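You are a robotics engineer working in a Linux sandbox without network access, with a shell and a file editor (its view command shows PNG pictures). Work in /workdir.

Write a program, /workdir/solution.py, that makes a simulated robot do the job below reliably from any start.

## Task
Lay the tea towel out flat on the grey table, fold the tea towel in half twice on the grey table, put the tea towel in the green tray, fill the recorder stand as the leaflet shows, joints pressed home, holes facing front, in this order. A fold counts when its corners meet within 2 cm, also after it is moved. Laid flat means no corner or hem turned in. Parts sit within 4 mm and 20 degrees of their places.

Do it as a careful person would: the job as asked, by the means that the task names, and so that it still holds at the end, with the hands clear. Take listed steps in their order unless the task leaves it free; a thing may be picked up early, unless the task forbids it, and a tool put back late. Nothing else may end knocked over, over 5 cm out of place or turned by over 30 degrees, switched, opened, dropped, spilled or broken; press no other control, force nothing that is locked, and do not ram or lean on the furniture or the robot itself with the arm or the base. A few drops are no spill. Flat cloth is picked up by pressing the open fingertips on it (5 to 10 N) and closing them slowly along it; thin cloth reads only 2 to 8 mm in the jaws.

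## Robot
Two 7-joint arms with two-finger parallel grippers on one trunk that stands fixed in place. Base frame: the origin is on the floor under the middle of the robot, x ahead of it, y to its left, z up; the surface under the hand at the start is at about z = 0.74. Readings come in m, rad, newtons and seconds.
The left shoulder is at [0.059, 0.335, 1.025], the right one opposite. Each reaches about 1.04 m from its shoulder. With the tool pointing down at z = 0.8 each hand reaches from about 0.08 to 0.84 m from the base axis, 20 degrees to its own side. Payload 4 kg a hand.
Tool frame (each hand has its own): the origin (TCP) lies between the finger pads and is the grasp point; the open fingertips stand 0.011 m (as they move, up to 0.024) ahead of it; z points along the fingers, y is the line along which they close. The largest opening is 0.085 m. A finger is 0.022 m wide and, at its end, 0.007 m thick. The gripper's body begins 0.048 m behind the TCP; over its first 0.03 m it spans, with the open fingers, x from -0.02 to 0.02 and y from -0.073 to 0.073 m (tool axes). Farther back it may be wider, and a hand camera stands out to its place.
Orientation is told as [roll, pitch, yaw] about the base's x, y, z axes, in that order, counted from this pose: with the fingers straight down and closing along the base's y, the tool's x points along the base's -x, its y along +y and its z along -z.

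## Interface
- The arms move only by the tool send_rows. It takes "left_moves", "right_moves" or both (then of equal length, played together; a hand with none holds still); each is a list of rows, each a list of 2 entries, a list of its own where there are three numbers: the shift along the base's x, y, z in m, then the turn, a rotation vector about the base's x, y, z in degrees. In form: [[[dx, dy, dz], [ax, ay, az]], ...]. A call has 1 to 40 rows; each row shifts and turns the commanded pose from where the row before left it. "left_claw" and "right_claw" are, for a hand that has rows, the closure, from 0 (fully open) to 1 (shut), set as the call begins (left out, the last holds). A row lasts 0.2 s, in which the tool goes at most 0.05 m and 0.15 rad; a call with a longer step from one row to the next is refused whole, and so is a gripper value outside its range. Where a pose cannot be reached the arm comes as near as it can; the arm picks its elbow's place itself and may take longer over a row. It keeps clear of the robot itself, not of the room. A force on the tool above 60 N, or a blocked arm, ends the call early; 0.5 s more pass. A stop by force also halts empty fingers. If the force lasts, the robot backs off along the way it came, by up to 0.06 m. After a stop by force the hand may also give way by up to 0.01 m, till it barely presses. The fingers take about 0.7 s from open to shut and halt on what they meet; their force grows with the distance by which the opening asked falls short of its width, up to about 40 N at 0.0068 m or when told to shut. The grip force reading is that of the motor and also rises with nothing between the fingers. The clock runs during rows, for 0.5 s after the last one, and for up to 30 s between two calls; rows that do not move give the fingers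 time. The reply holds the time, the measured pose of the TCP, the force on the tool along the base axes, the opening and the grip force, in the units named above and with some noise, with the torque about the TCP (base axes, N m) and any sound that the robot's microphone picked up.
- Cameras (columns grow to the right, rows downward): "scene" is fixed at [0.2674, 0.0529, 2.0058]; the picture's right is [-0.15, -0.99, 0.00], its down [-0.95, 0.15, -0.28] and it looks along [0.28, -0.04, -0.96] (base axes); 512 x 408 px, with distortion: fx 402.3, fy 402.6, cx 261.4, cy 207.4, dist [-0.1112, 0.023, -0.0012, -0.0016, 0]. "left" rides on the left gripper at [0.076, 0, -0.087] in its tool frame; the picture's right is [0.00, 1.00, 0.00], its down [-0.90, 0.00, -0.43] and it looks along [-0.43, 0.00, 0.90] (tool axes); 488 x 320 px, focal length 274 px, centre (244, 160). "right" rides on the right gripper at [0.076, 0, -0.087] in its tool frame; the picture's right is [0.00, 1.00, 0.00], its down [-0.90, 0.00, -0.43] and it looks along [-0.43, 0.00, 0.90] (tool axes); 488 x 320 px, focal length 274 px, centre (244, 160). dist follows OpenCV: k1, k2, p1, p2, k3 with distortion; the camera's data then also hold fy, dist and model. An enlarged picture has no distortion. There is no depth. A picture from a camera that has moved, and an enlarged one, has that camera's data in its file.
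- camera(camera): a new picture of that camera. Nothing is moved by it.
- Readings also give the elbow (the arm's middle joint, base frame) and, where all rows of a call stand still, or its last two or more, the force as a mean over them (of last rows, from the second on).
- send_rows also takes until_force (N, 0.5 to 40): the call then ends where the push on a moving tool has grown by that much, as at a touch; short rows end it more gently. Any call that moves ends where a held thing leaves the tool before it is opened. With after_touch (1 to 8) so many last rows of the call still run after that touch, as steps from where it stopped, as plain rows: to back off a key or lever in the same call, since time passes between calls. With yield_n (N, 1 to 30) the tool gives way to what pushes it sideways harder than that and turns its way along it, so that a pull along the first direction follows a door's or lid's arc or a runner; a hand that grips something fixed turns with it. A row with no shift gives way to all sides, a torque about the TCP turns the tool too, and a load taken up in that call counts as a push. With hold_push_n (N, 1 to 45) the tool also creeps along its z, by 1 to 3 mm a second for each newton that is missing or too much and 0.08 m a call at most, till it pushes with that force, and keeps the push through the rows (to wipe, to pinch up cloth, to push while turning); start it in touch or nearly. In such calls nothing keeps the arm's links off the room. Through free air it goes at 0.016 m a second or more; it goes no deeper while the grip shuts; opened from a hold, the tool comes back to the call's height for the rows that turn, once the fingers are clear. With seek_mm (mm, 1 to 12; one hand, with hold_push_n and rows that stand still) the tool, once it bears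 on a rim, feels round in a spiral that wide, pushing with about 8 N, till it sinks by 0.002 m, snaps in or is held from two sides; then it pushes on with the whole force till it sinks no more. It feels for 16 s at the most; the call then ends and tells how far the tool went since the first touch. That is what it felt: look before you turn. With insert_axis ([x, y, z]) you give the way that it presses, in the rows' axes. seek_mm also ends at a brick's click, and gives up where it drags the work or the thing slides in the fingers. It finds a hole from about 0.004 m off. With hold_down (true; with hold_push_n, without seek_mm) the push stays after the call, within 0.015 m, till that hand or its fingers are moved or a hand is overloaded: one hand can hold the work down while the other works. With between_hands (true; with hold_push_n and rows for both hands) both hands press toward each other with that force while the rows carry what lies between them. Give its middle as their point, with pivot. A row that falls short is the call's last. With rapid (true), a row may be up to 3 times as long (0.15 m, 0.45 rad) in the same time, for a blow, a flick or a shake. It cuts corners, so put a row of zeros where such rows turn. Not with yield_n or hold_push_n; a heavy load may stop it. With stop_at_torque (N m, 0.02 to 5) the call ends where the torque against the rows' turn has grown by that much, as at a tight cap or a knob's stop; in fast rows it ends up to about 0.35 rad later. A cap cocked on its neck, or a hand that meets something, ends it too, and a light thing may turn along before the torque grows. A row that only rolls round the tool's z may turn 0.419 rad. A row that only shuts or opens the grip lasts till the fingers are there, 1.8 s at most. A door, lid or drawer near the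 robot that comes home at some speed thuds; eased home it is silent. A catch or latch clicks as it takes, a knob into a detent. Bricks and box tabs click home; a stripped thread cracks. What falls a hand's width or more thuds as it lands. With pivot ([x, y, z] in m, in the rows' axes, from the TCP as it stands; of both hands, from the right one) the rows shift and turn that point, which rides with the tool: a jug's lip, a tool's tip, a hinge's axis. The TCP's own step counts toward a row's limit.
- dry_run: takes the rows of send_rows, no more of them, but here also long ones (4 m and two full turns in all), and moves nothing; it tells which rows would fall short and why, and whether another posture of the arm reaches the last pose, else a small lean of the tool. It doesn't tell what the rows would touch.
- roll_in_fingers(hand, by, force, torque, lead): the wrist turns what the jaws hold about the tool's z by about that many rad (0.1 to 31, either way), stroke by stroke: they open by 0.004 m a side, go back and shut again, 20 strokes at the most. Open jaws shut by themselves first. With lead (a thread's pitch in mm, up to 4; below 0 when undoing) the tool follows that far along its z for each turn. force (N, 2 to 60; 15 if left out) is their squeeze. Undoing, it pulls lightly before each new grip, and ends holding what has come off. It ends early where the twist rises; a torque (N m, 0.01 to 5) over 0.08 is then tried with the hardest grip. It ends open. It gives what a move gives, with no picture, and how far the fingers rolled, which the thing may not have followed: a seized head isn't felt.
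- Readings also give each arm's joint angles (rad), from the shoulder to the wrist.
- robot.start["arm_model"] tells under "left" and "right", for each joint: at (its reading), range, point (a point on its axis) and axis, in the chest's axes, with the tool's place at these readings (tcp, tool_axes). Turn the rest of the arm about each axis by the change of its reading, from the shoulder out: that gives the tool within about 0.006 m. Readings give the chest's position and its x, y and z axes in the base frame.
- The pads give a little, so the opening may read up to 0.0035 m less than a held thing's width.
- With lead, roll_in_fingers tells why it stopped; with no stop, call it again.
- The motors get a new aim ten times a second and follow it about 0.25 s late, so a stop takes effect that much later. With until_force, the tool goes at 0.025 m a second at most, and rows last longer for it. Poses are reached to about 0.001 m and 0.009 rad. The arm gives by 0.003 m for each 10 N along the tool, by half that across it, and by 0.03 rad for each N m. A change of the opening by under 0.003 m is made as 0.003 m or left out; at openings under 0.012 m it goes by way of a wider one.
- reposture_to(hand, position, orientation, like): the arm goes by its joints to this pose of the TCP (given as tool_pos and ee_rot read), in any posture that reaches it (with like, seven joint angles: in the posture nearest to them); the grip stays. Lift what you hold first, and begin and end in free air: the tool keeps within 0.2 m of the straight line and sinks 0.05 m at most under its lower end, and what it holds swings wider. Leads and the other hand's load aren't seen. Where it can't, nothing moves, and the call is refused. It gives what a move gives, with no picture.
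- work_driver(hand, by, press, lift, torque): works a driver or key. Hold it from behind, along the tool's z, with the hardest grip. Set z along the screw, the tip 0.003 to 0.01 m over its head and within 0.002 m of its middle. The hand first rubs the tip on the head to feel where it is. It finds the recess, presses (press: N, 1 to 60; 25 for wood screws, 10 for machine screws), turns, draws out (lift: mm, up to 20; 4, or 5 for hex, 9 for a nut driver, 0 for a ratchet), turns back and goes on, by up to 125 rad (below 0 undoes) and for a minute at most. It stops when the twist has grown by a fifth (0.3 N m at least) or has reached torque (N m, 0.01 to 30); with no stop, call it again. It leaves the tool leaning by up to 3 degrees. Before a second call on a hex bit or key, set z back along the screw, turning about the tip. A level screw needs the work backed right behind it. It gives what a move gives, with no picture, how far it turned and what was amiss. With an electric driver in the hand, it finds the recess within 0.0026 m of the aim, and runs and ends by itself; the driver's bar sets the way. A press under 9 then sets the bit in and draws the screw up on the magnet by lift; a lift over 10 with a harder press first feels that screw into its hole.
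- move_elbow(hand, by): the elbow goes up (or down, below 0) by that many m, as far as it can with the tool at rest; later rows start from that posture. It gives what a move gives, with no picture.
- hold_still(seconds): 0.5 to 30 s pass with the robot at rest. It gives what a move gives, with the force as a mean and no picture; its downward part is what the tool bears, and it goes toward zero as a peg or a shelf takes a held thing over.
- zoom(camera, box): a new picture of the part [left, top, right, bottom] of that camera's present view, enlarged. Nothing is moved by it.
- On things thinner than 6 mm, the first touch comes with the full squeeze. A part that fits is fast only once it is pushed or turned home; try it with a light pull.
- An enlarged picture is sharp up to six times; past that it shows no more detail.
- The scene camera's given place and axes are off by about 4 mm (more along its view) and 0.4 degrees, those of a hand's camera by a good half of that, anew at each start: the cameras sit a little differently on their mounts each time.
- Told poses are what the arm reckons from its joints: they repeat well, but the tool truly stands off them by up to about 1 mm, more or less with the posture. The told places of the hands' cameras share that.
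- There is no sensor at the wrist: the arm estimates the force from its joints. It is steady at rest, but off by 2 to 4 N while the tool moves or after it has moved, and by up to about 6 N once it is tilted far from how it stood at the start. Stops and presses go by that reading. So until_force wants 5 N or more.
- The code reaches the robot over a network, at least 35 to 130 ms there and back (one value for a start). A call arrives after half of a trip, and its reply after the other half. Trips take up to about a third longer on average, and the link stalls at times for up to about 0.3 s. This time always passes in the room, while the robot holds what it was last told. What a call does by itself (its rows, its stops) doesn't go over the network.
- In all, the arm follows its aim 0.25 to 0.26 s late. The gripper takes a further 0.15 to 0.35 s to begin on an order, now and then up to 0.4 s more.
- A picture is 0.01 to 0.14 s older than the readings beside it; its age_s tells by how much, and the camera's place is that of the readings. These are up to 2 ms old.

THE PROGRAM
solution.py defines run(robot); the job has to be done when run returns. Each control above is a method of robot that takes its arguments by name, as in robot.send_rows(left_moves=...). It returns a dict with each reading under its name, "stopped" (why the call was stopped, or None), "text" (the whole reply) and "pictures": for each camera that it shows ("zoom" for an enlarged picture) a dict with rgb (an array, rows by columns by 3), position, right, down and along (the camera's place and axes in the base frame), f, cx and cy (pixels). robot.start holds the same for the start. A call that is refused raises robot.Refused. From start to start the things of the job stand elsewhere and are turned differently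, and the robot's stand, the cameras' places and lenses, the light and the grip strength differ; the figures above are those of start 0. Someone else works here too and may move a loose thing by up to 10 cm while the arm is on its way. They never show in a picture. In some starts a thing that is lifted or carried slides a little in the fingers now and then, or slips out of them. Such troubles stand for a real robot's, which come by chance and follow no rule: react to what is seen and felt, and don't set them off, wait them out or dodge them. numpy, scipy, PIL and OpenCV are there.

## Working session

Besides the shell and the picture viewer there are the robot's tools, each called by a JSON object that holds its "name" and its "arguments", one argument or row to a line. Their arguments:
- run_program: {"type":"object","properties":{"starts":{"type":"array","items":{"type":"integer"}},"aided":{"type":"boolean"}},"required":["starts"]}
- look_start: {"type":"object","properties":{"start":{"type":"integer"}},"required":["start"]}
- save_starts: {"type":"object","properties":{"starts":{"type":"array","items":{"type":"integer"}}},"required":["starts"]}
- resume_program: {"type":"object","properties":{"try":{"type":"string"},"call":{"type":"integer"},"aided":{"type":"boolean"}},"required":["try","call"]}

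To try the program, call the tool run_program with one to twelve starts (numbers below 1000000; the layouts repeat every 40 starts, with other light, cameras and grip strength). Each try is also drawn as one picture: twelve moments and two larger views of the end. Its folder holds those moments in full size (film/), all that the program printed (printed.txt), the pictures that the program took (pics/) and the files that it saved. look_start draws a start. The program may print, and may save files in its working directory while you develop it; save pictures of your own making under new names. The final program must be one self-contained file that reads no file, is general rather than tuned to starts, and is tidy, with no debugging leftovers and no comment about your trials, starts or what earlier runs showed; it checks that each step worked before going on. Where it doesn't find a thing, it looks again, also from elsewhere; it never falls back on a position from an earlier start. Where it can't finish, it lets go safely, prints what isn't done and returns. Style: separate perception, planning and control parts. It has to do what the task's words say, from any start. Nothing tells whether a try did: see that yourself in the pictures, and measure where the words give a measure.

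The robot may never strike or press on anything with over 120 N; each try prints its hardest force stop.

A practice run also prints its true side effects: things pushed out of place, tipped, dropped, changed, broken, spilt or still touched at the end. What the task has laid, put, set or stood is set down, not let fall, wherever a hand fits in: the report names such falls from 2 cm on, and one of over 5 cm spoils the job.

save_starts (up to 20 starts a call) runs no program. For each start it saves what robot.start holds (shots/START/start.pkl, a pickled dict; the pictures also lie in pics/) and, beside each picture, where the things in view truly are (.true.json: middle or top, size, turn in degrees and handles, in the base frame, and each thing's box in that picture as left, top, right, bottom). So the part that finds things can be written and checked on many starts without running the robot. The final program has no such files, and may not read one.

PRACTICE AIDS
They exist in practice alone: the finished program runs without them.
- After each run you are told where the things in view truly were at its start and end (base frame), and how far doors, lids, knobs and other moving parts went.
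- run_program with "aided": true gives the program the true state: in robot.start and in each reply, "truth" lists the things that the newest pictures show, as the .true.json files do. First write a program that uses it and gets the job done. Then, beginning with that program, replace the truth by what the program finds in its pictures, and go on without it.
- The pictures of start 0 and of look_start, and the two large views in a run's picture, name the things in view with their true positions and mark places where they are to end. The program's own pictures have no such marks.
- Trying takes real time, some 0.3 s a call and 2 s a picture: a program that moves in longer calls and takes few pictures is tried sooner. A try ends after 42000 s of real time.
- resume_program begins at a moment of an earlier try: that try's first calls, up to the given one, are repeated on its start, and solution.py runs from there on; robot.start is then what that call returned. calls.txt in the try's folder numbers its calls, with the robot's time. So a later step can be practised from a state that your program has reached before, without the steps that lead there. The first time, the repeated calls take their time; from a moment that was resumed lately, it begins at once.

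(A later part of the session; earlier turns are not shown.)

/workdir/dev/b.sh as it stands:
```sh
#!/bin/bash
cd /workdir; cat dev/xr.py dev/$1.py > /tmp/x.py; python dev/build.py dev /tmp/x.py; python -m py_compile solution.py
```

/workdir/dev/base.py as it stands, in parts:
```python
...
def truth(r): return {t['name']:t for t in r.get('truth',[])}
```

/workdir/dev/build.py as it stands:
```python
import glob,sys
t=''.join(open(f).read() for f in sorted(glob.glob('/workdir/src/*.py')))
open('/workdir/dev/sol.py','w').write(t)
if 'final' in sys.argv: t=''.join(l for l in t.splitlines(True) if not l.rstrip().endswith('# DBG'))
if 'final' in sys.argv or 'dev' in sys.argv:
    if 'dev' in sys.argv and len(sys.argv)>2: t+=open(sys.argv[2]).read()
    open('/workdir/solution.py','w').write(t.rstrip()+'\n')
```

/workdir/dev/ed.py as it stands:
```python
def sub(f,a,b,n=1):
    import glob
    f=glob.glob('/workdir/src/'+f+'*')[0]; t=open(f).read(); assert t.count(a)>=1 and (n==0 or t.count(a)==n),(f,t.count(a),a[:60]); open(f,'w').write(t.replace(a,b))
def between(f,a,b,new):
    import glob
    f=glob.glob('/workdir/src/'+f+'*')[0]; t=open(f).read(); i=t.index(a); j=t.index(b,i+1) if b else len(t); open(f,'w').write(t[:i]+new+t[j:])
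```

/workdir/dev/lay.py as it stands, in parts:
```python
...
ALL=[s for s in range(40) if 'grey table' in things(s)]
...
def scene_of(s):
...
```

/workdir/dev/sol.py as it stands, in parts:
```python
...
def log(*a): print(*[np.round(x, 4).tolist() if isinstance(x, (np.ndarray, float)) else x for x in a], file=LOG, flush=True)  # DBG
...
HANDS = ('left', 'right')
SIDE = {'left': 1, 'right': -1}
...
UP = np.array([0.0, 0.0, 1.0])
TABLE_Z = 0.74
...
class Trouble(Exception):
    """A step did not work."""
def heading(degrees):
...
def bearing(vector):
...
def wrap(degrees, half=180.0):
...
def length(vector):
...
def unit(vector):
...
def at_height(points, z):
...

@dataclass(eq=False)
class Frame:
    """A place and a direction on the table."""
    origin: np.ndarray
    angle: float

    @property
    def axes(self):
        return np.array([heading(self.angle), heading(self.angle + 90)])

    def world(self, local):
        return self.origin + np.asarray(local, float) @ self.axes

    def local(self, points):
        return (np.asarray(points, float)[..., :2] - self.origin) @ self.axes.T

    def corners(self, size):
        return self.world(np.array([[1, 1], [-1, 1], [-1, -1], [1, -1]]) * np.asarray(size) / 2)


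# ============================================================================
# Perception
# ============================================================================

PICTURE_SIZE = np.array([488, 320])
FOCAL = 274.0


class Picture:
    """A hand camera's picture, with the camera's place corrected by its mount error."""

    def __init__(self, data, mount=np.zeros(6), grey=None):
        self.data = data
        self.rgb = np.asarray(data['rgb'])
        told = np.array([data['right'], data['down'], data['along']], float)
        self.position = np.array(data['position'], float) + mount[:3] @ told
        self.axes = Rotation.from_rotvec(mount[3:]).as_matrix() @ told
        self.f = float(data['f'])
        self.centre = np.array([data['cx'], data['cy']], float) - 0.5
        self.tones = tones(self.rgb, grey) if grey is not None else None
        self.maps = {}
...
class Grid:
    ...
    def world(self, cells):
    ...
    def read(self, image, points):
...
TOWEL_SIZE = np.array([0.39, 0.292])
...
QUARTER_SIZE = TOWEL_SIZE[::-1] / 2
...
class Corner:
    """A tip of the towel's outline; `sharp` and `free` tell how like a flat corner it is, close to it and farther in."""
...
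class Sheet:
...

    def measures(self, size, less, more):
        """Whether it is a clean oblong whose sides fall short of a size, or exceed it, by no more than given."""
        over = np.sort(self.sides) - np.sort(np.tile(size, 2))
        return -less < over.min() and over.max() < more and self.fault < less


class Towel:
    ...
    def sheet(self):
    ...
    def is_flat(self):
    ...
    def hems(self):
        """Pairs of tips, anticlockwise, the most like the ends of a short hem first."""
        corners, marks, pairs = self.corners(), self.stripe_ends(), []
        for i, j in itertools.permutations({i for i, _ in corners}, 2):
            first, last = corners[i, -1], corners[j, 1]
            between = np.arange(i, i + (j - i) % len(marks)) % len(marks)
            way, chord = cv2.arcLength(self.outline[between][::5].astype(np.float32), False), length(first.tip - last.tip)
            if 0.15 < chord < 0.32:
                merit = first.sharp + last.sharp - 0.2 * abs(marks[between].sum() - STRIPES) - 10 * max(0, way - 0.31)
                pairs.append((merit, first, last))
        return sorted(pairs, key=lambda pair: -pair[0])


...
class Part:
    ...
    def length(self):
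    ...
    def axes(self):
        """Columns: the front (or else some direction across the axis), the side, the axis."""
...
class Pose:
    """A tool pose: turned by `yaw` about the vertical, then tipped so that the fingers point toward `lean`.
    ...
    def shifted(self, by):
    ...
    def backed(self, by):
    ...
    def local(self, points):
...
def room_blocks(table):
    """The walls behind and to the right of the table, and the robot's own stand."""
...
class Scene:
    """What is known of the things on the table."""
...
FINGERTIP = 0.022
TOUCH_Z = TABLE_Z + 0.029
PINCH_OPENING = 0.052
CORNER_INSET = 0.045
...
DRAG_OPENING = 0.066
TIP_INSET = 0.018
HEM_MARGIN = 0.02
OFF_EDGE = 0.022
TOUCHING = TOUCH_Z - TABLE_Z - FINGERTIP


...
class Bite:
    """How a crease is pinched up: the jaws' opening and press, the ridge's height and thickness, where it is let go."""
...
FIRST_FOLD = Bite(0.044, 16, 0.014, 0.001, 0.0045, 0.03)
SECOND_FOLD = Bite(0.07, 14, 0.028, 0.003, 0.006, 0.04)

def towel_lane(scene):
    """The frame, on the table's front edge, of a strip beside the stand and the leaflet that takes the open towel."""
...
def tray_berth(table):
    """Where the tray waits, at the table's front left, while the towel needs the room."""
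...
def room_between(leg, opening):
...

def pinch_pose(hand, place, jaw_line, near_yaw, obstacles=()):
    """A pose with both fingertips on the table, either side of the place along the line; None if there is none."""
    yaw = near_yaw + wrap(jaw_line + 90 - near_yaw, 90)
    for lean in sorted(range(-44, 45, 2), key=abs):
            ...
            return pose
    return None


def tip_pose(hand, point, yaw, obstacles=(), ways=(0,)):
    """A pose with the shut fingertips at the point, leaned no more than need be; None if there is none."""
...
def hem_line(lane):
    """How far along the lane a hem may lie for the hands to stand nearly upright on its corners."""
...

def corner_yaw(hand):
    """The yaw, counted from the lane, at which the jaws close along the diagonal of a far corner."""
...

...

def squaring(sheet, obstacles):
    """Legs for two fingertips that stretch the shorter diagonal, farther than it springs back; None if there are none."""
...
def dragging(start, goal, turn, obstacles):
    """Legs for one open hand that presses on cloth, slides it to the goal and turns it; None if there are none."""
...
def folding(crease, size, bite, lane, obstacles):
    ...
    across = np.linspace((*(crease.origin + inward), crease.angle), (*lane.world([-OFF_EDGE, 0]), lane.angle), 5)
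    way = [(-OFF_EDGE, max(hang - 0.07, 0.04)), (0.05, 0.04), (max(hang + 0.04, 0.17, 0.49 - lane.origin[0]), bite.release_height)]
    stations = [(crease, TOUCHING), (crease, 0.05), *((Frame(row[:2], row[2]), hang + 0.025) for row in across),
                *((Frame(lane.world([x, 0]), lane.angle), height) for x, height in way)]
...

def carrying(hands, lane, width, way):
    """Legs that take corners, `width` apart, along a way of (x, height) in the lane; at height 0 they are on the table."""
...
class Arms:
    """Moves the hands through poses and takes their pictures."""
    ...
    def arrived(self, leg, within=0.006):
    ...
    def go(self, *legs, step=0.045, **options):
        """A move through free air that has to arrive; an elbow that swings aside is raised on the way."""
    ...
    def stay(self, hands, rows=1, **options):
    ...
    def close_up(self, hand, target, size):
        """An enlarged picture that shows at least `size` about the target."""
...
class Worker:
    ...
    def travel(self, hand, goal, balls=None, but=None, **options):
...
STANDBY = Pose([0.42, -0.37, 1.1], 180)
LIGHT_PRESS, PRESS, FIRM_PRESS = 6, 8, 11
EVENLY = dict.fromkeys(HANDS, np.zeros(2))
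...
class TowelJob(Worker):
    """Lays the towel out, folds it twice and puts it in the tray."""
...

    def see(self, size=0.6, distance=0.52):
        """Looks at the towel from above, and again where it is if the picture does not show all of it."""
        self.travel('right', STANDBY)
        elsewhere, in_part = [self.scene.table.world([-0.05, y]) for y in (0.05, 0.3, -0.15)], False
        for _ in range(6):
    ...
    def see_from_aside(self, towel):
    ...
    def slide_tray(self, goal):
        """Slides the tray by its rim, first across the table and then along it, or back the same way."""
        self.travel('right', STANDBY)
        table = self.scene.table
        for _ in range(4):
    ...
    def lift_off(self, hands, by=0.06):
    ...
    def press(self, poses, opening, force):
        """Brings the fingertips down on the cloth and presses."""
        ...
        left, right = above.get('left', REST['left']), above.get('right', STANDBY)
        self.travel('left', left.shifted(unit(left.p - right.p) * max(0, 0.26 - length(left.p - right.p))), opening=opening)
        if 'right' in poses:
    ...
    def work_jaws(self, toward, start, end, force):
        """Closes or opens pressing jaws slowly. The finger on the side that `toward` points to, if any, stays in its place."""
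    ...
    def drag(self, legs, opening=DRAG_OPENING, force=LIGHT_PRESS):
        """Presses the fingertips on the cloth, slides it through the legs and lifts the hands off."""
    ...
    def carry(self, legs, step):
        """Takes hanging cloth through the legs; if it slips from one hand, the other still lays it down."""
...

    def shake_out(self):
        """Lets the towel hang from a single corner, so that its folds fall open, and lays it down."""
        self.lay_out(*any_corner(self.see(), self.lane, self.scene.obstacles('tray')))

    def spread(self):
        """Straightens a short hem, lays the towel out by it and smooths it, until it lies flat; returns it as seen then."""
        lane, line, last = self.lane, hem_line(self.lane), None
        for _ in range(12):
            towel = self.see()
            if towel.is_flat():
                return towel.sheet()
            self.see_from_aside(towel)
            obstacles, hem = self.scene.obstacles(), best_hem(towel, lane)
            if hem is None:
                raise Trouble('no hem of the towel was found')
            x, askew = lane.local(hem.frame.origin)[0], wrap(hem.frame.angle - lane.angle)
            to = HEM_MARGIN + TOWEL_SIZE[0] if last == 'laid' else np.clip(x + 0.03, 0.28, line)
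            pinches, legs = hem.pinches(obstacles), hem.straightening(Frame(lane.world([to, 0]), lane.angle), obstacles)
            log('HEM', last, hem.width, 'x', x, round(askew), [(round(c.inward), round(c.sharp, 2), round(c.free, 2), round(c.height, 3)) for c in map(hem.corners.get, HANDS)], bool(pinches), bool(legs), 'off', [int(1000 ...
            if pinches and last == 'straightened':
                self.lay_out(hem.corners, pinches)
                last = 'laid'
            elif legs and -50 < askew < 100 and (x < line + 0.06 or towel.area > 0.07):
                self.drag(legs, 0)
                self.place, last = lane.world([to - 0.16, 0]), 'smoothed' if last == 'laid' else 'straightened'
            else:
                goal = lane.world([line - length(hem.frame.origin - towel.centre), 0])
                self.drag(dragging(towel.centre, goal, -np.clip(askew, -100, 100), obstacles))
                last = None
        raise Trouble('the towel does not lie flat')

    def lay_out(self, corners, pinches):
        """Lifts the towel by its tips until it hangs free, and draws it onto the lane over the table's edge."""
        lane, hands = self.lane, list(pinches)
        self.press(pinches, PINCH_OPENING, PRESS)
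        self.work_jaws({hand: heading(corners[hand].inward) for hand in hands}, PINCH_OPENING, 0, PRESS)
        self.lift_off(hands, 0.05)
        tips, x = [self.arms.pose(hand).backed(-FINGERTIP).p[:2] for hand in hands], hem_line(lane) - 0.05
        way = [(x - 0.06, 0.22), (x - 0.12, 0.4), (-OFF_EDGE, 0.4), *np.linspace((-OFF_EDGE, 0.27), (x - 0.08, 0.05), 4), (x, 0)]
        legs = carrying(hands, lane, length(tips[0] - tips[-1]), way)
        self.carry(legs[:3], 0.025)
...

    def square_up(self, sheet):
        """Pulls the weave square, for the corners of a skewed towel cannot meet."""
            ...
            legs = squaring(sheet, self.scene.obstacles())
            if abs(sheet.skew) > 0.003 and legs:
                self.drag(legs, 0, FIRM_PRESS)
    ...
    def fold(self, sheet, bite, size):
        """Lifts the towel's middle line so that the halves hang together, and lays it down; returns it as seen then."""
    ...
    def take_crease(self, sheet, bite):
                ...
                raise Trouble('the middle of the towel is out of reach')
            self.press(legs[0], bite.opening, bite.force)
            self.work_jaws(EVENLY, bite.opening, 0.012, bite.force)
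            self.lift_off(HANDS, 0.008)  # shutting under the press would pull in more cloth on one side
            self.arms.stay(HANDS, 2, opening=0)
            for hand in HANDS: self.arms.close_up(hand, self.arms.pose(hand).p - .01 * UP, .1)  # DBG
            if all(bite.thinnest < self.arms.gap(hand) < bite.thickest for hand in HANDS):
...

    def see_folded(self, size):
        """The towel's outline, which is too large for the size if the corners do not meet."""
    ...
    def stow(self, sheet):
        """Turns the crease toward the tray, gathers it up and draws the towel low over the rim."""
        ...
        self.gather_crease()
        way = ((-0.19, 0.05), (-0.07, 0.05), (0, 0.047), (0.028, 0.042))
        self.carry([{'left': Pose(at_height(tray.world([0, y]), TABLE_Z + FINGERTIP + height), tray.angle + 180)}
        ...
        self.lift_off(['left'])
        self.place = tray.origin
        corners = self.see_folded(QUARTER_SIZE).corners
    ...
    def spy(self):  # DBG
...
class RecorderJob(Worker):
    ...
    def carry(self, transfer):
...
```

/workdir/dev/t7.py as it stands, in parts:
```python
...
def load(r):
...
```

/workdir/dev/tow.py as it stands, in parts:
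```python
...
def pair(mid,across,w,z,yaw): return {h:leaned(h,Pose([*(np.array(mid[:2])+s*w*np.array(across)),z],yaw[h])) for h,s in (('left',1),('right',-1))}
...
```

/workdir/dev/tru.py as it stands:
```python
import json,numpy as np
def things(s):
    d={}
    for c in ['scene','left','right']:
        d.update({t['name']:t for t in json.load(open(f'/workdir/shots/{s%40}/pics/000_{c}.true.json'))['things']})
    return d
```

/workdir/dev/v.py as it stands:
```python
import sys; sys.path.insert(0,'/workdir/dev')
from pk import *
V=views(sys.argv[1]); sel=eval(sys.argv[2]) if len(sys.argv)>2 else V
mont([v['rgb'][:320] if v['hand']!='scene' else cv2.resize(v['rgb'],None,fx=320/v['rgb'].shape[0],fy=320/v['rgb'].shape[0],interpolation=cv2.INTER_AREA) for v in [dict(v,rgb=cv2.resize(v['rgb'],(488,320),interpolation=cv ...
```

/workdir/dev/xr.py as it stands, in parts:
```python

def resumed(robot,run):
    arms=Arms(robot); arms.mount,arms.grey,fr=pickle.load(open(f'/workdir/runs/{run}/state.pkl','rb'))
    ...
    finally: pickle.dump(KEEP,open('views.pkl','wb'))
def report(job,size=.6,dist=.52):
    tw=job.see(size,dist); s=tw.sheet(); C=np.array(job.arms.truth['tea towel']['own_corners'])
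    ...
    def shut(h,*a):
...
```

View /workdir/view/a.png

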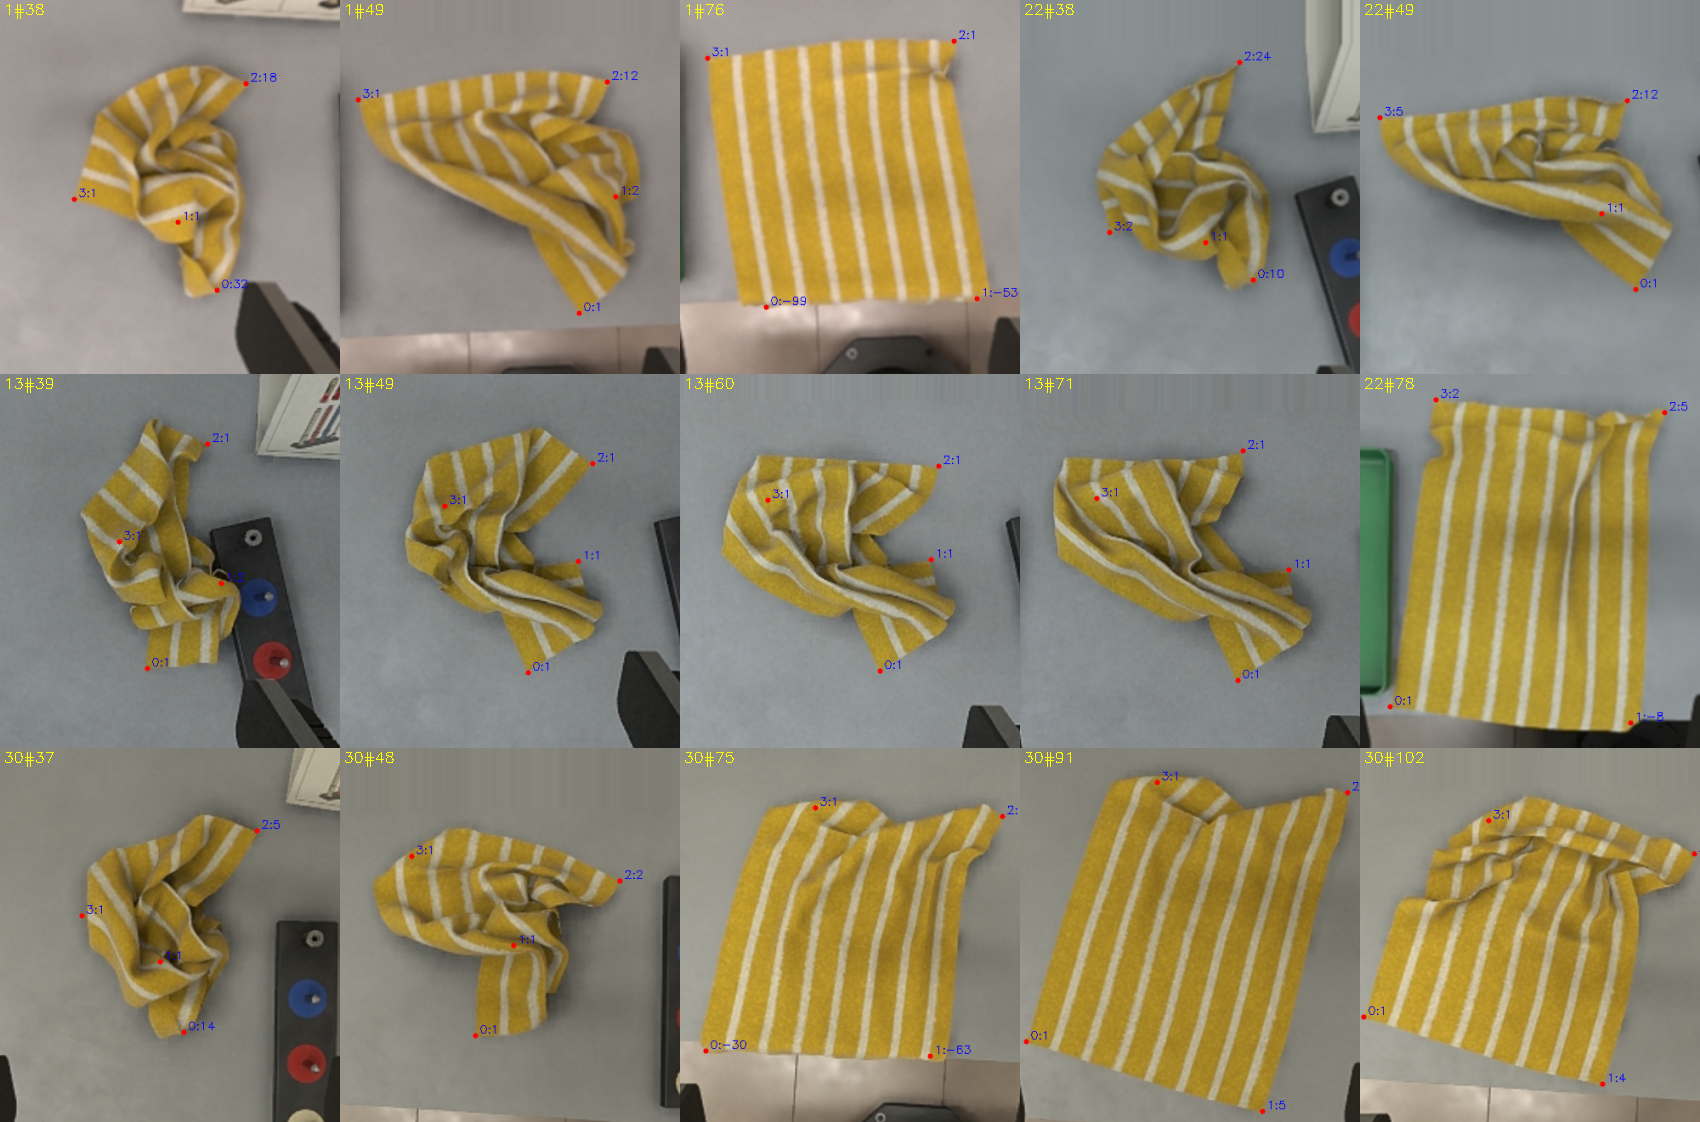

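```bash
cd /workdir && python dev/v.py 070_start1 '[v for v in V if 147<v["call"]<196]' 4 .8; awk '/#152 /,/#170 /' runs/070_start1/log.txt | grep -E "#|C" | sed -E 's/ e\[[^]]*\]//g; s/ l[0-9]+@-?[0-9]+//g; s/0\.([0-9])/.\1/g; s/, /,/g' | paste - - | cut -c1-230; grep -E "#(13[1-9]|14[0-9]) " runs/070_start22/log.txt | sed -E 's/ F\[[^]]*\]//g; s/0\.([0-9])/.\1/g; s/, /,/g' | cut -c1-200 | tail -9
```

```text
(512, 1560, 3)
   #152 t372 l<[.5462,.2337,.7578] y293> F[-2.8,1.5,15.3] g.072 r<[.604,.0959,.7581] y113> F[-.5,-1.6,13.4] g.0708 14  	      C [[671,315,2],[401,199,4],[400,197,1],[674,310,1],.747]
   #153 t373 l<[.5475,.2331,.7613] y293> F[-.7,1.2,14.8] g.0601 r<[.6047,.097,.7614] y113> F[.0,-1.9,14.4] g.058 14  	      C [[667,314,2],[408,200,4],[406,199,1],[671,309,1],.755]
   #154 t375 l<[.5477,.2326,.7634] y292> F[-.5,-.3,13.3] g.0468 r<[.6045,.0974,.7636] y113> F[-1.1,-.4,14.5] g.0468 14  	      C [[661,311,2],[414,203,4],[412,201,1],[664,307,1],.76]
   #155 t377 l<[.5471,.2326,.7652] y292> F[-1.0,.2,13.8] g.0351 r<[.6046,.0976,.7651] y113> F[-.2,-.3,13.8] g.0356 14  	      C [[655,310,2],[419,205,4],[417,203,1],[658,305,1],.764]
   #156 t379 l<[.5477,.2327,.7662] y293> F[-1.0,-.5,13.9] g.0232 r<[.6044,.0978,.7662] y113> F[-.6,-1.2,13.4] g.0237 14  	      C [[649,308,2],[425,210,4],[423,208,1],[653,303,1],.77]
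   #157 t380 l<[.5478,.233,.7666] y293> F[.9,.3,12.6] g.0125 r<[.6046,.0978,.7665] y113> F[-.8,-1.5,13.5] g.0112 14  	      C [[645,305,2],[431,212,4],[429,210,1],[648,301,1],.77]
   #158 t381 l<[.5449,.2334,.7673] y293> F[.4,1.0,2.0] g.012 r<[.6039,.0973,.7665] y113> F[1.2,-.2,5.4] g.0108  	      C [[643,305,1],[427,208,4],[426,207,1],[647,301,1],.769]
   #159 t384 l<[.5451,.2336,.7676] y293> F[.6,-.2,2.7] g.0064 r<[.6037,.0975,.7668] y113> F[1.7,-.3,5.7] g.0041  	      C [[627,304,2],[428,206,4],[426,205,1],[652,299,1],.771]
   #162 t385 l<[.5459,.2333,.7666] y293> F[-.4,.2,11.3] g.0108 r<[.6036,.0965,.7665] y113> F[-.3,-1.5,1.8] g.0104 11  	      C [[634,305,1],[426,208,4],[425,207,1],[658,300,1],.769]
   #163 t387 l<[.546,.2337,.7664] y293> F[-.2,.5,1.7] g.0204 r<[.6044,.0968,.7662] y113> F[.6,-.2,1.5] g.0216 11  	      C [[638,307,1],[423,206,4],[421,205,1],[662,302,1],.769]
   #164 t389 l<[.5458,.2341,.7655] y293> F[.4,1.4,1.8] g.0316 r<[.6049,.0971,.7654] y113> F[.5,.1,11.3] g.0321 11  	      C [[645,309,1],[418,203,4],[417,202,1],[669,303,1],.767]
   #165 t390 l<[.5464,.2342,.7643] y293> F[-.6,.7,1.2] g.0428 r<[.6041,.0967,.7639] y113> F[.6,.8,9.8] g.0435 11  	      C [[651,311,1],[413,200,4],[412,200,1],[675,305,1],.764]
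   #166 t392 l<[.5463,.2345,.7624] y293> F[-.6,.3,1.2] g.0545 r<[.6044,.0969,.7622] y113> F[.1,-1.1,1.3] g.0545 11  	      C [[658,312,1],[409,201,4],[408,201,1],[682,305,1],.758]
   #167 t394 l<[.5462,.2343,.7596] y293> F[-.9,-.7,1.4] g.0657 r<[.6043,.0963,.7594] y113> F[-.6,-3.2,11.3] g.0664 11  	      C [[659,313,2],[406,203,4],[408,206,1],[682,307,1],.757]
   #168 t400 l<[.5461,.2343,.7564] y293> F[-.6,-.3,11.0] g.0769 r<[.6037,.0963,.7558] y113> F[1.2,-1.6,7.9] g.0771 11  	      C [[659,313,2],[406,203,4],[408,206,1],[682,307,1],.757]
   #169 t401 l<[.5451,.2334,.8113] y292> F[.5,-.3,.4] g.0756 r<[.6018,.0947,.8105] y113> F[.8,-.2,.3] g.0769  	      C [[659,313,2],[406,203,4],[408,206,1],[682,307,1],.758]
   #170 t406 r<[.4204,-.3693,1.0995] y180> F[-.8,-.3,1.0] g.0769  	
   #139 t323 l<[.4159,.3949,.8416] y269 l0@-46> g.0659 e[.25,.31,1.4]  
   #140 t328 r<[.4113,.1357,.8426] y269 l0@134> g.0655 e[.29,-.11,1.3]  
   #141 t330 l<[.4157,.3449,.7612] y269 l1@-169> g.0659 e[.31,.29,1.36] r<[.4115,.1337,.7612] y269 l0@179> g.0655 e[.31,-.09,1.26]  
   #142 t331 l<[.4161,.3446,.7593] y269 l0@-91> g.0659 e[.31,.29,1.36] r<[.4119,.1341,.7594] y269 l0@134> g.0659 e[.31,-.09,1.26] 6  
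   #143 t335 l<[.5482,.2981,.759] y214 l0@108> g.0663 e[.36,.29,1.32] r<[.3742,.1794,.7593] y214 l0@34> g.0659 e[.25,-.04,1.26] 6  
   #144 t336 l<[.5472,.2972,.8161] y214 l0@124> g.0659 e[.33,.29,1.35] r<[.373,.1797,.8162] y214 l0@-146> g.0655 e[.24,-.06,1.29]  
   #145 t341 r<[.3728,.1792,.9936] y214 l0@-146> g.0655 e[.38,-.12,1.2]  
   #146 t342 l<[.5471,.2974,.8156] y214 l0@124> g.0402 e[.33,.29,1.35] r<[.3726,.1792,.9933] y214 l0@-146> g.0398 e[.38,-.12,1.2]  
   #147 t343 l<[.5476,.2973,.8764] y214 l0@108> g.0402 e[.29,.3,1.37]  
```

View /workdir/view/a.png

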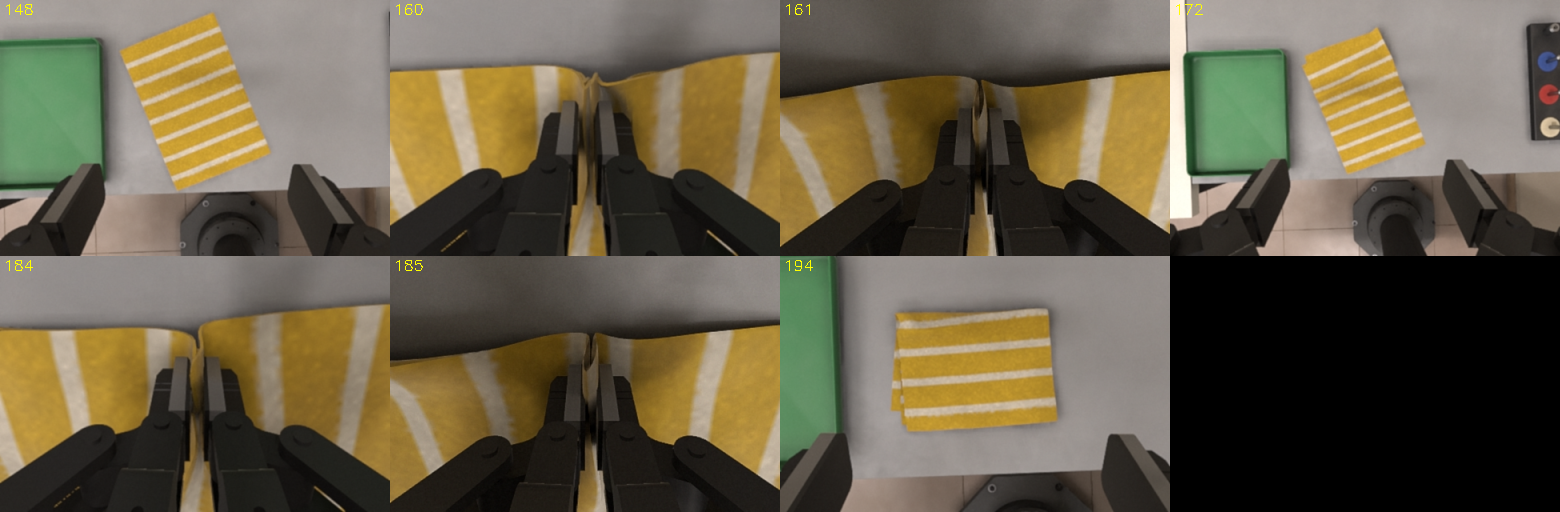

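```bash
cd /workdir && python - <<'E'
import sys; sys.path.insert(0,'dev')
from ed import *
between('60','def corner_yaw','def squaring','''@dataclass(eq=False)
class Grip:
    """A pinch near a tip: the pose, the way into the cloth, and that way and the yaw in the lane once the towel is laid."""
    pose: Pose
    inward: float
    laid_inward: float
    laid_yaw: float


def corner_grip(hand, corner, inward, laid_inward, laid_yaw, obstacles):
    yaw = laid_yaw + wrap(inward - laid_inward)
    pose = pinch_pose(hand, corner.tip + CORNER_INSET * heading(corner.inward), inward, yaw, obstacles)
    return pose and Grip(pose, inward, laid_inward, laid_yaw)


@dataclass(eq=False)
class Hem:
    """Two tips of the towel, by the hand that takes each; `facing` is 1 for a far hem and -1 for a near one."""
    corners: dict
    facing: int

    @property
    def frame(self):
        """The middle between the tips, facing away from the robot."""
        left, right = (self.corners[hand].tip for hand in HANDS)
        return Frame((left + right) / 2, wrap(bearing(left - right) - 90))

    def diagonal(self, hand):
        """The way into the cloth from a corner of the straight hem, in its frame."""
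        return -SIDE[hand] * (90 + 45 * self.facing)

    def grips(self, obstacles):
        """Pinches along the tips' diagonals or, failing that, square to the hem; None if there is no room for either."""
        square = 90 + 90 * self.facing
        for ways in ({hand: (corner.inward, self.diagonal(hand), 180 - 45 * self.facing * SIDE[hand])
                      for hand, corner in self.corners.items()},
                     {hand: (self.frame.angle + square, square, 180 + 90 * SIDE[hand]) for hand in HANDS}):
            grips = {hand: corner_grip(hand, self.corners[hand], *ways[hand], obstacles) for hand in HANDS}
            if None not in grips.values() and room_between({hand: grips[hand].pose for hand in HANDS}, PINCH_OPENING) > 0.02:
                return grips
        return None

    def straightening(self, goal, obstacles):
        """Legs for two fingertips that press on the tips and draw the hem straight at the goal; None if there are none."""
        start, ways = self.frame, {}
        for hand, corner in self.corners.items():
            inset, inward = TIP_INSET + min(corner.height, 0.02) / 2, self.diagonal(hand)
            turn = np.clip(wrap(start.angle + inward - corner.inward), -50, 50)
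            ways[hand] = np.linspace((*start.local(corner.tip + inset * heading(corner.inward)), 180 - turn),
                                     (*([0, SIDE[hand] * TOWEL_SIZE[1] / 2] + inset * heading(inward)), 180), 5)
        legs = []
        for i, (*place, angle) in enumerate(np.linspace((*start.origin, start.angle), (*goal.origin, goal.angle), 5)):
            legs.append({hand: tip_pose(hand, at_height(Frame(np.array(place), angle).world(way[i, :2]), TABLE_Z + TOUCHING),
                                        angle + way[i, 2], obstacles, (0, -30, 30)) for hand, way in ways.items()})
        return None if any(None in leg.values() or room_between(leg, 0) < 0.03 for leg in legs) else legs


def best_hem(towel, lane, facing):
    """The likeliest short hem on the table, if it can be one that faces as given (0 for either); None if there is none."""
    hems = []
    for merit, first, last in towel.hems():
        hem = Hem({'left': last, 'right': first}, 1)
        if abs(wrap(hem.frame.angle - lane.angle - 15)) > 90:
            hem = Hem({'left': first, 'right': last}, -1)
        if lane.local([first.tip, last.tip])[:, 0].max() > 0.008:
            hems.append((merit + facing * hem.facing - (abs(wrap(hem.frame.angle - lane.angle - 25)) > 80), hem))
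    return max(hems, key=lambda item: item[0])[1] if hems else None


def any_corner(towel, obstacles):
    """A grip on the most corner-like tip that a hand can pinch, by that hand."""
    corners = sorted(towel.corners().values(), key=lambda corner: -corner.sharp)
    for corner, hand, laid_yaw in itertools.product(corners, HANDS, (90, 270)):
        grip = corner_grip(hand, corner, corner.inward, 180, laid_yaw, obstacles)
        if grip:
            return {hand: grip}
    raise Trouble('no corner of the towel can be reached')


''')
between('60','def carrying',None,'''def laying(grips, width, facing, lane):
    """Legs that lift tips, `width` apart, until the towel hangs free, and lay it along the lane the way that the hem faces."""
    def pose(hand, x, height):
        place, yaw = lane.world([x, SIDE[hand] * width / 2]), lane.angle + grips[hand].laid_yaw
        return tip_pose(hand, at_height(place, TABLE_Z + height), yaw) if height else pinch_pose(hand, place, yaw + 90, yaw)

    if facing > 0:
        x = hem_line(lane) - 0.05
        way = [(x - 0.06, 0.22), (x - 0.12, 0.4), (-OFF_EDGE, 0.4), *np.linspace((-OFF_EDGE, 0.27), (x - 0.08, 0.05), 4), (x, 0)]
    else:
        way = [(0.16, 0.22), (0.3, 0.4), (0.52, 0.38), *np.linspace((0.45, 0.31), (0.18, 0.05), 4), (0.11, 0)]
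    legs = [{hand: pose(hand, *station) for hand in grips} for station in way]
    if any(None in leg.values() for leg in legs):
        raise Trouble('the towel cannot be carried there')
    return legs
''')
sub('60',"HEM_MARGIN = 0.02","HEM_MARGIN = 0.028")
sub('30','''    def measures(self, size, less, more):
        """Whether it is a clean oblong whose sides fall short of a size, or exceed it, by no more than given."""''','''    def measures(self, size, less, more):
        """Whether it is a clean oblong whose sides fall short of a size, or exceed it, by no more than given."""''')
sub('30',"and self.fault < less","and self.fault < 0.8 * less")
sub('30',"        return sorted(pairs, key=lambda pair: -pair[0])","        return pairs")
sub('30',"Pairs of tips, anticlockwise, the most like the ends of a short hem first.","Pairs of tips, anticlockwise, each with a merit for how like the ends of a short hem they are.")
between('80','    def shake_out','    def square_up','''    def shake_out(self):
        """Lets the towel hang from a single corner, so that its folds fall open, and lays it down."""
        self.lay_out(any_corner(self.see(), self.scene.obstacles('tray')), 1)

    def spread(self):
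        """Straightens a short hem, lays the towel out by it and smooths it, until it lies flat; returns it as seen then."""
        lane, line, facing, last = self.lane, hem_line(self.lane), 1, None
        for _ in range(15):
            towel = self.see()
            if towel.is_flat():
                return towel.sheet()
            self.see_from_aside(towel)
            obstacles, hem = self.scene.obstacles(), best_hem(towel, lane, 0 if last == 'smoothed' else facing)
            if hem is None:
                break
            facing, x, askew = hem.facing, lane.local(hem.frame.origin)[0], wrap(hem.frame.angle - lane.angle)
            if last == 'laid':
                to = HEM_MARGIN + TOWEL_SIZE[0] * (facing > 0)
            else:
                to = np.clip(x + 0.03, 0.28, line) if facing > 0 else np.clip(x - 0.03, HEM_MARGIN, 0.1)
            grips, legs = hem.grips(obstacles), hem.straightening(Frame(lane.world([to, 0]), lane.angle), obstacles)
            log('HEM', facing, last, 'x', round(x, 2), round(askew), [(round(c.inward), round(c.sharp, 2), round(c.free, 2)) for c in map(hem.corners.get, HANDS)], grips and grips['left'].laid_yaw, bool(legs), 'off', [int(1000 * np.linalg.norm(np.array(self.arms.truth['tea towel']['own_corners'])[:, :2] - c.tip, axis=1).min()) for c in map(hem.corners.get, HANDS) if self.arms.truth])  # DBG
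            if last == 'straightened':
                if grips is None:
                    break
                self.lay_out(grips, facing)
                last = 'laid'
            elif legs and -50 < askew < 100 and facing * (x - to) < 0.06:
                self.drag(legs, 0)
                self.place, last = lane.world([to - 0.17 * facing, 0]), 'smoothed' if last == 'laid' else 'straightened'
            else:
                goal = lane.world([to - facing * length(hem.frame.origin - towel.centre), 0])
                self.drag(dragging(towel.centre, goal, -np.clip(askew, -100, 100), obstacles))
                last = None
        raise Trouble('the towel does not lie flat')

    def lay_out(self, grips, facing):
        """Pinches the towel's tips, lifts it until it hangs free, lays it along the lane and lets the tips out again."""
        lane, hands = self.lane, list(grips)
        self.press({hand: grip.pose for hand, grip in grips.items()}, PINCH_OPENING, PRESS)
        self.work_jaws({hand: heading(grip.inward) for hand, grip in grips.items()}, PINCH_OPENING, 0, PRESS)
        self.lift_off(hands, 0.05)
        tips = [self.arms.pose(hand).backed(-FINGERTIP).p[:2] for hand in hands]
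        legs = laying(grips, length(tips[0] - tips[-1]), facing, lane)
        self.carry(legs[:3], 0.025)
        self.arms.stay(hands, 3)
        self.spy()  # DBG
        self.carry(legs[3:], 0.025)
        self.arms.stay(hands, 3, hold_push_n=LIGHT_PRESS)
        self.work_jaws({hand: heading(lane.angle + grip.laid_inward) for hand, grip in grips.items()}, 0, PINCH_OPENING, LIGHT_PRESS)
        self.lift_off(hands)
        self.place = lane.world([0.2, 0])

''')
sub('80',"abs(sheet.skew) > 0.003 and legs","abs(sheet.skew) > 0.006 and legs")
sub('80','''        """Looks at the towel from above, and again where it is if the picture does not show all of it."""
        self.travel('right', STANDBY)
''','''        """Looks at the towel from above, and again where it is if the picture does not show all of it."""
        self.withdraw_right()
''')
sub('80','''same way."""
        self.travel('right', STANDBY)
''','''same way."""
        self.withdraw_right()
''')
sub('80','''    def see(self, size''','''    def withdraw_right(self):
        left, right = (self.arms.pose(hand) for hand in HANDS)
        if left.p[1] - right.p[1] < ELBOW_ROOM:
            self.travel('left', beside(left, right))
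        if not self.arms.arrived({'right': STANDBY}):
            self.travel('right', STANDBY)

    def see(self, size''')
sub('80',"left.shifted(unit(left.p - right.p) * max(0, 0.26 - length(left.p - right.p)))","beside(left, right)")
sub('60','''def pinch_pose(''','''def beside(left, right):
    """The left hand's pose, moved aside as far as the right arm needs to come and go."""
    return left.shifted([0, max(0, ELBOW_ROOM - (left.p[1] - right.p[1]))])


def pinch_pose(''')
sub('60',"OFF_EDGE = 0.022\n","OFF_EDGE = 0.022\nELBOW_ROOM = 0.25\n")
sub('80',"            self.lift_off(HANDS, 0.008)  # shutting under the press would pull in more cloth on one side\n            self.arms.stay(HANDS, 2, opening=0)\n","            self.shut(bite)\n")
sub('80','''    def see_folded''','''    def shut(self, bite):
        self.lift_off(HANDS, 0.008)  # shutting under the press would pull in more cloth on one side
        self.arms.stay(HANDS, 2, opening=0)

    def see_folded''')
E
cat > dev/t12.py <<'E'
from lay import *
def d(legs): return legs and ' '.join(f"{length(legs[0][h].lean):.0f}/{max(length(l[h].lean) for l in legs):.0f}" for h in legs[0])
for s in ALL:
    sc,T=scene_of(s); sc.tray=tray_berth(sc.table); L=towel_lane(sc); ob=sc.obstacles(); out=[]
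    for f,x in ((1,hem_line(L)),(-1,HEM_MARGIN)):
        H=Hem({},f); H.corners={h:Corner(L.world([x,.146*SIDE[h]]),L.angle+H.diagonal(h),1,1,0) for h in HANDS}
        g=H.grips(ob); out.append(g and g['left'].laid_yaw)
        try: out.append(d(laying(g,.195,f,L)))
        except Exception: out.append(None)
        out.append(d(H.straightening(Frame(L.world([HEM_MARGIN+.39*(f>0),0]),L.angle),ob)))
    if None in out or not .24<L.origin[0]<.44: print(s,np.round(L.origin,2),round(L.angle),*out,sep='|')
E
python dev/build.py && cd dev && python t12.py; cd ..
cat > dev/x4.py <<'E'
def test(robot):
    arms,job=resumed(robot,'070_start1'); L=job.lane; job.place=L.world([.2,0]); arms.watch=1
    job.shut=lambda b: arms.stay(HANDS,2,opening=0,hold_push_n=b.force); SECOND_FOLD.thickest=.01
    job.stow(job.fold(job.see(.5).sheet(),SECOND_FOLD,QUARTER_SIZE))
E
dev/b.sh x4
```

```text
17|[0.44 0.1 ]|-7|135|0/2 0/10|0/20 2/22|225|0/58 0/56|0/0 0/0
25|[0.23 0.25]|6|135|0/0 0/12|0/0 0/12|225|0/20 0/50|20/20 0/0
30|[0.45 0.17]|-4|135|0/0 4/14|0/18 6/26|225|0/56 2/66|0/0 0/0
```

{"name": "resume_program", "arguments": {
  "try": "070_start1",
  "call": 148,
  "aided": true
}}

```text
start 1: the program ran to its end; ended at 466 s after 50 calls; force stops 0; side effects: none; picture: runs/071_start1/film.png
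truly, at the start (base frame, m): tea towel middle [0.645, -0.029, 0.756], its own corners [[0.527, -0.063, 0.772], [0.603, -0.026, 0.741], [0.762, -0.101, 0.758], [0.63, 0.097, 0.741]], 29% lying open; grey table top [0.724, -0.016, 0.74], turned -88.0 degrees; towel tray top [0.657, 0.32, 0.744], turned -91.0 degrees; recorder stand middle [0.624, -0.255, 0.765], turned -87.0 degrees; cleaning rod middle [0.773, -0.402, 0.855], turned -81.0 degrees; cream foot joint middle [0.571, -0.372, 0.781], turned -81.0 degrees; red foot joint middle [0.518, -0.449, 0.781], turned -81.0 degrees; blue foot joint middle [0.508, -0.382, 0.781], turned -81.0 degrees; cream middle joint middle [0.645, -0.429, 0.835], turned -81.0 degrees; cream head joint middle [0.697, -0.352, 0.811], turned -81.0 degrees; red middle joint middle [0.708, -0.419, 0.835], turned -81.0 degrees; red head joint middle [0.634, -0.362, 0.811], turned -81.0 degrees; blue middle joint middle [0.761, -0.342, 0.835], turned -81.0 degrees; blue head joint middle [0.582, -0.439, 0.811], turned -81.0 degrees; drying board middle [0.64, -0.395, 0.759], turned -81.0 degrees; green tray middle [0.657, 0.32, 0.755], turned -91.0 degrees
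truly, at the end (base frame, m): tea towel middle [0.544, 0.483, 0.751], its own corners [[0.45, 0.419, 0.745], [0.456, 0.409, 0.75], [0.455, 0.406, 0.748], [0.458, 0.407, 0.746]], 24% lying open; grey table top [0.724, -0.016, 0.74], turned -88.0 degrees; towel tray top [0.545, 0.453, 0.744], turned -88.0 degrees; recorder stand middle [0.624, -0.255, 0.765], turned -87.0 degrees; cleaning rod middle [0.773, -0.402, 0.855], turned -81.0 degrees; cream foot joint middle [0.571, -0.372, 0.781], turned -81.0 degrees; red foot joint middle [0.518, -0.449, 0.781], turned -81.0 degrees; blue foot joint middle [0.508, -0.382, 0.781], turned -81.0 degrees; cream middle joint middle [0.645, -0.429, 0.835], turned -81.0 degrees; cream head joint middle [0.697, -0.352, 0.811], turned -81.0 degrees; red middle joint middle [0.708, -0.419, 0.835], turned -81.0 degrees; red head joint middle [0.634, -0.362, 0.811], turned -81.0 degrees; blue middle joint middle [0.761, -0.342, 0.835], turned -81.0 degrees; blue head joint middle [0.582, -0.439, 0.811], turned -81.0 degrees; green tray middle [0.545, 0.453, 0.755], turned -88.0 degrees; drying board middle [0.64, -0.395, 0.759], turned -81.0 degrees
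```

```bash
cd /workdir && R=$(ls runs | tail -1) && python dev/ts.py $R && python dev/v.py $R 'V[1:]' 4 .8; grep " C " runs/$R/log.txt | uniq | sed -n 6,14p
```

```text
== 071_start1
  #1  A 0.51 [195, 297, 194, 298, 3, 0] open .52 top .746 [5,3,294,297,296,295]
  #23 gaps [11.6,10.8],[6.4,4.1]  A 0.25 [195, 146, 199, 134, 6, 8] open .27 top .764 [17,2,14,5,15,6]
  #32  A 0.25 [135, 194, 147, 201, 6, 8] open .26 top .763 [17,3,13,5,14,7]
  #47 gaps [12.7],[9.2],[6.9]  A 0.24 [137, 190, 137, 203, 10, 2] open .24 top .782 [14,3,12,3,14,4]
  end #49 []
(512, 1560, 3)
      C [[648, 307, 2], [425, 208, 4], [424, 207, 1], [651, 303, 1], 0.769]
      C [[643, 305, 2], [431, 212, 4], [429, 211, 1], [646, 301, 1], 0.769]
      C [[643, 304, 2], [432, 212, 4], [430, 210, 1], [647, 300, 1], 0.77]
      C [[644, 301, 2], [429, 213, 4], [427, 212, 1], [648, 297, 1], 0.778]
      C [[375, 260, 30], [351, 255, 31], [362, 257, 26], [363, 250, 19], 0.911]
      C [[380, 261, 30], [356, 255, 30], [370, 257, 26], [370, 251, 19], 0.911]
      C [[467, 266, 1], [455, 260, 6], [454, 260, 4], [454, 255, 2], 0.804]
      C [[467, 266, 1], [455, 260, 6], [453, 260, 4], [453, 255, 2], 0.764]
      C [[467, 266, 1], [455, 260, 6], [453, 259, 4], [453, 255, 2], 0.762]
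```

View /workdir/view/a.png

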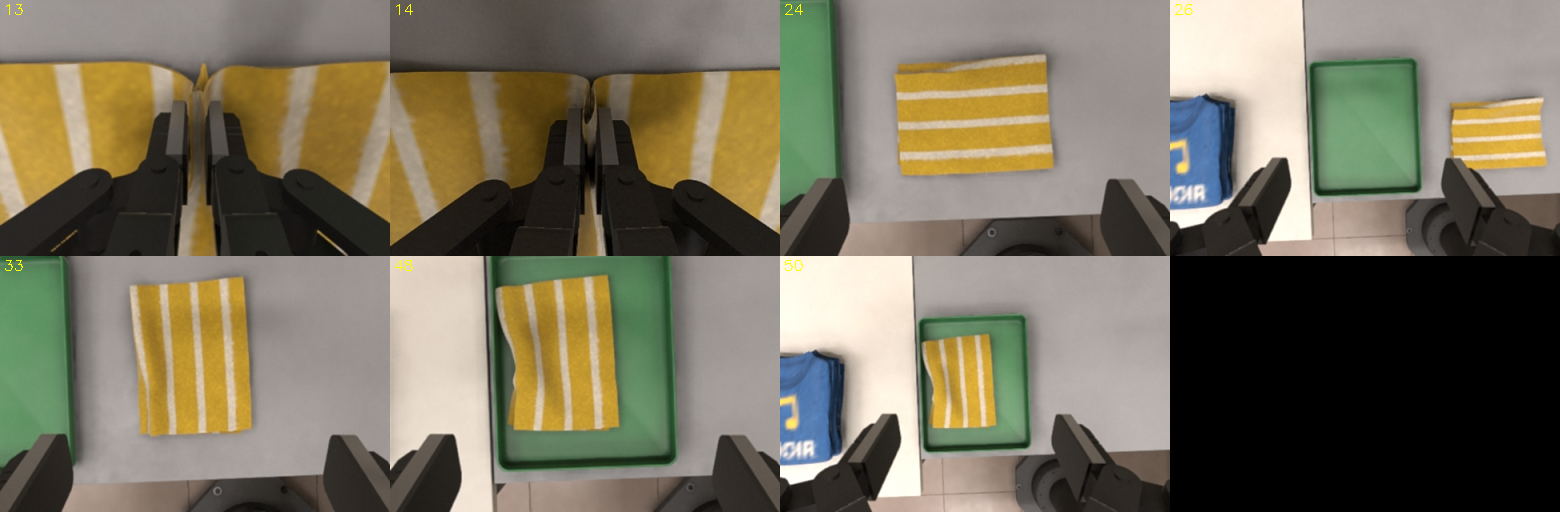

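```bash
cd /workdir; python - <<'E'
import sys; sys.path.insert(0,'dev')
from ed import *
between('60',"    way = [(-OFF_EDGE, max(hang","    stations =",'''    end = max(hang + 0.04, 0.17, 0.49 - lane.origin[0])
    way = [(-OFF_EDGE, 0.014), (end - 0.01, 0.012), (end, bite.release_height)]
''')
between('80','    def shut(self','    def see_folded','')
sub('80',"            self.shut(bite)\n","            self.arms.stay(HANDS, 2, opening=0, hold_push_n=bite.force) if bite is SECOND_FOLD else (self.lift_off(HANDS, 0.008), self.arms.stay(HANDS, 2, opening=0))\n")
sub('80',"            self.press(legs[0], bite.opening, bite.force)\n","""            if bite is SECOND_FOLD:
                self.press(legs[0], FIRST_FOLD.opening, bite.force)
                self.work_jaws(EVENLY, FIRST_FOLD.opening, 0.018, bite.force)
                for hand in HANDS: self.arms.close_up(hand, self.arms.pose(hand).p - .01 * UP, .1)  # DBG
                self.work_jaws(EVENLY, 0.018, 0.04, bite.force)
                self.lift_off(HANDS, 0.03)
            self.press(legs[0], bite.opening, bite.force)
""")
sub('80',"            self.work_jaws(EVENLY, bite.opening, 0.012, bite.force)\n","""            self.work_jaws(EVENLY, bite.opening, 0.035, bite.force)
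            for hand in HANDS: self.arms.close_up(hand, self.arms.pose(hand).p - .01 * UP, .1)  # DBG
            self.work_jaws(EVENLY, 0.035, 0.012, bite.force)
""")
sub('60',"Bite(0.07, 14, 0.028, 0.003, 0.006, 0.04)","Bite(0.068, 14, 0.028, 0.003, 0.008, 0.04)")
between('80',"        way = ((-0.19, 0.05)","        self.place = tray.origin",'''        way = ((-0.19, 0.05), (-0.07, 0.05), (-0.005, 0.047), (0.005, 0.03), (0.005, 0.016))
        self.carry([{'left': Pose(at_height(tray.world([0, y]), TABLE_Z + FINGERTIP + height), tray.angle + 180)}
                    for y, height in way], 0.01)
        self.work_jaws({'left': -tray.axes[1]}, 0.008, 0.06, LIGHT_PRESS)
        self.lift_off(['left'])
        self.press({'left': Pose(at_height(tray.world([0, 0.025]), TOUCH_Z + 0.008), tray.angle + 270)}, DRAG_OPENING, LIGHT_PRESS)
        self.lift_off(['left'])
''')
E
cat > dev/x4.py <<'E'
def test(robot):
    arms,job=resumed(robot); L=job.lane; job.place=L.world([.2,0]); arms.watch=1
    job.stow(job.fold(job.see(.5).sheet(),SECOND_FOLD,QUARTER_SIZE))
E
python - <<'E'
s=open('/workdir/dev/xr.py').read()
s=s[:s.index('def resumed')]+'''def resumed(robot,run=None):
    import glob
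    run=sorted(glob.glob('/workdir/runs/*_'+os.path.basename(os.getcwd()).split('_')[1]+'/state.pkl'))[-1]
    arms=Arms(robot); arms.mount,arms.grey,fr=pickle.load(open(run,'rb'))
    scene=Scene(*[Frame(*f) for f in fr]); arms.walls=room_blocks(scene.table); job=TowelJob(arms,scene); job.home=scene.tray; scene.tray=tray_berth(scene.table)
    return arms,job
'''+s[s.index('def run'):s.index('def report')]
open('/workdir/dev/xr.py','w').write(s)
E
dev/b.sh x4
```

```text
(no output)
```

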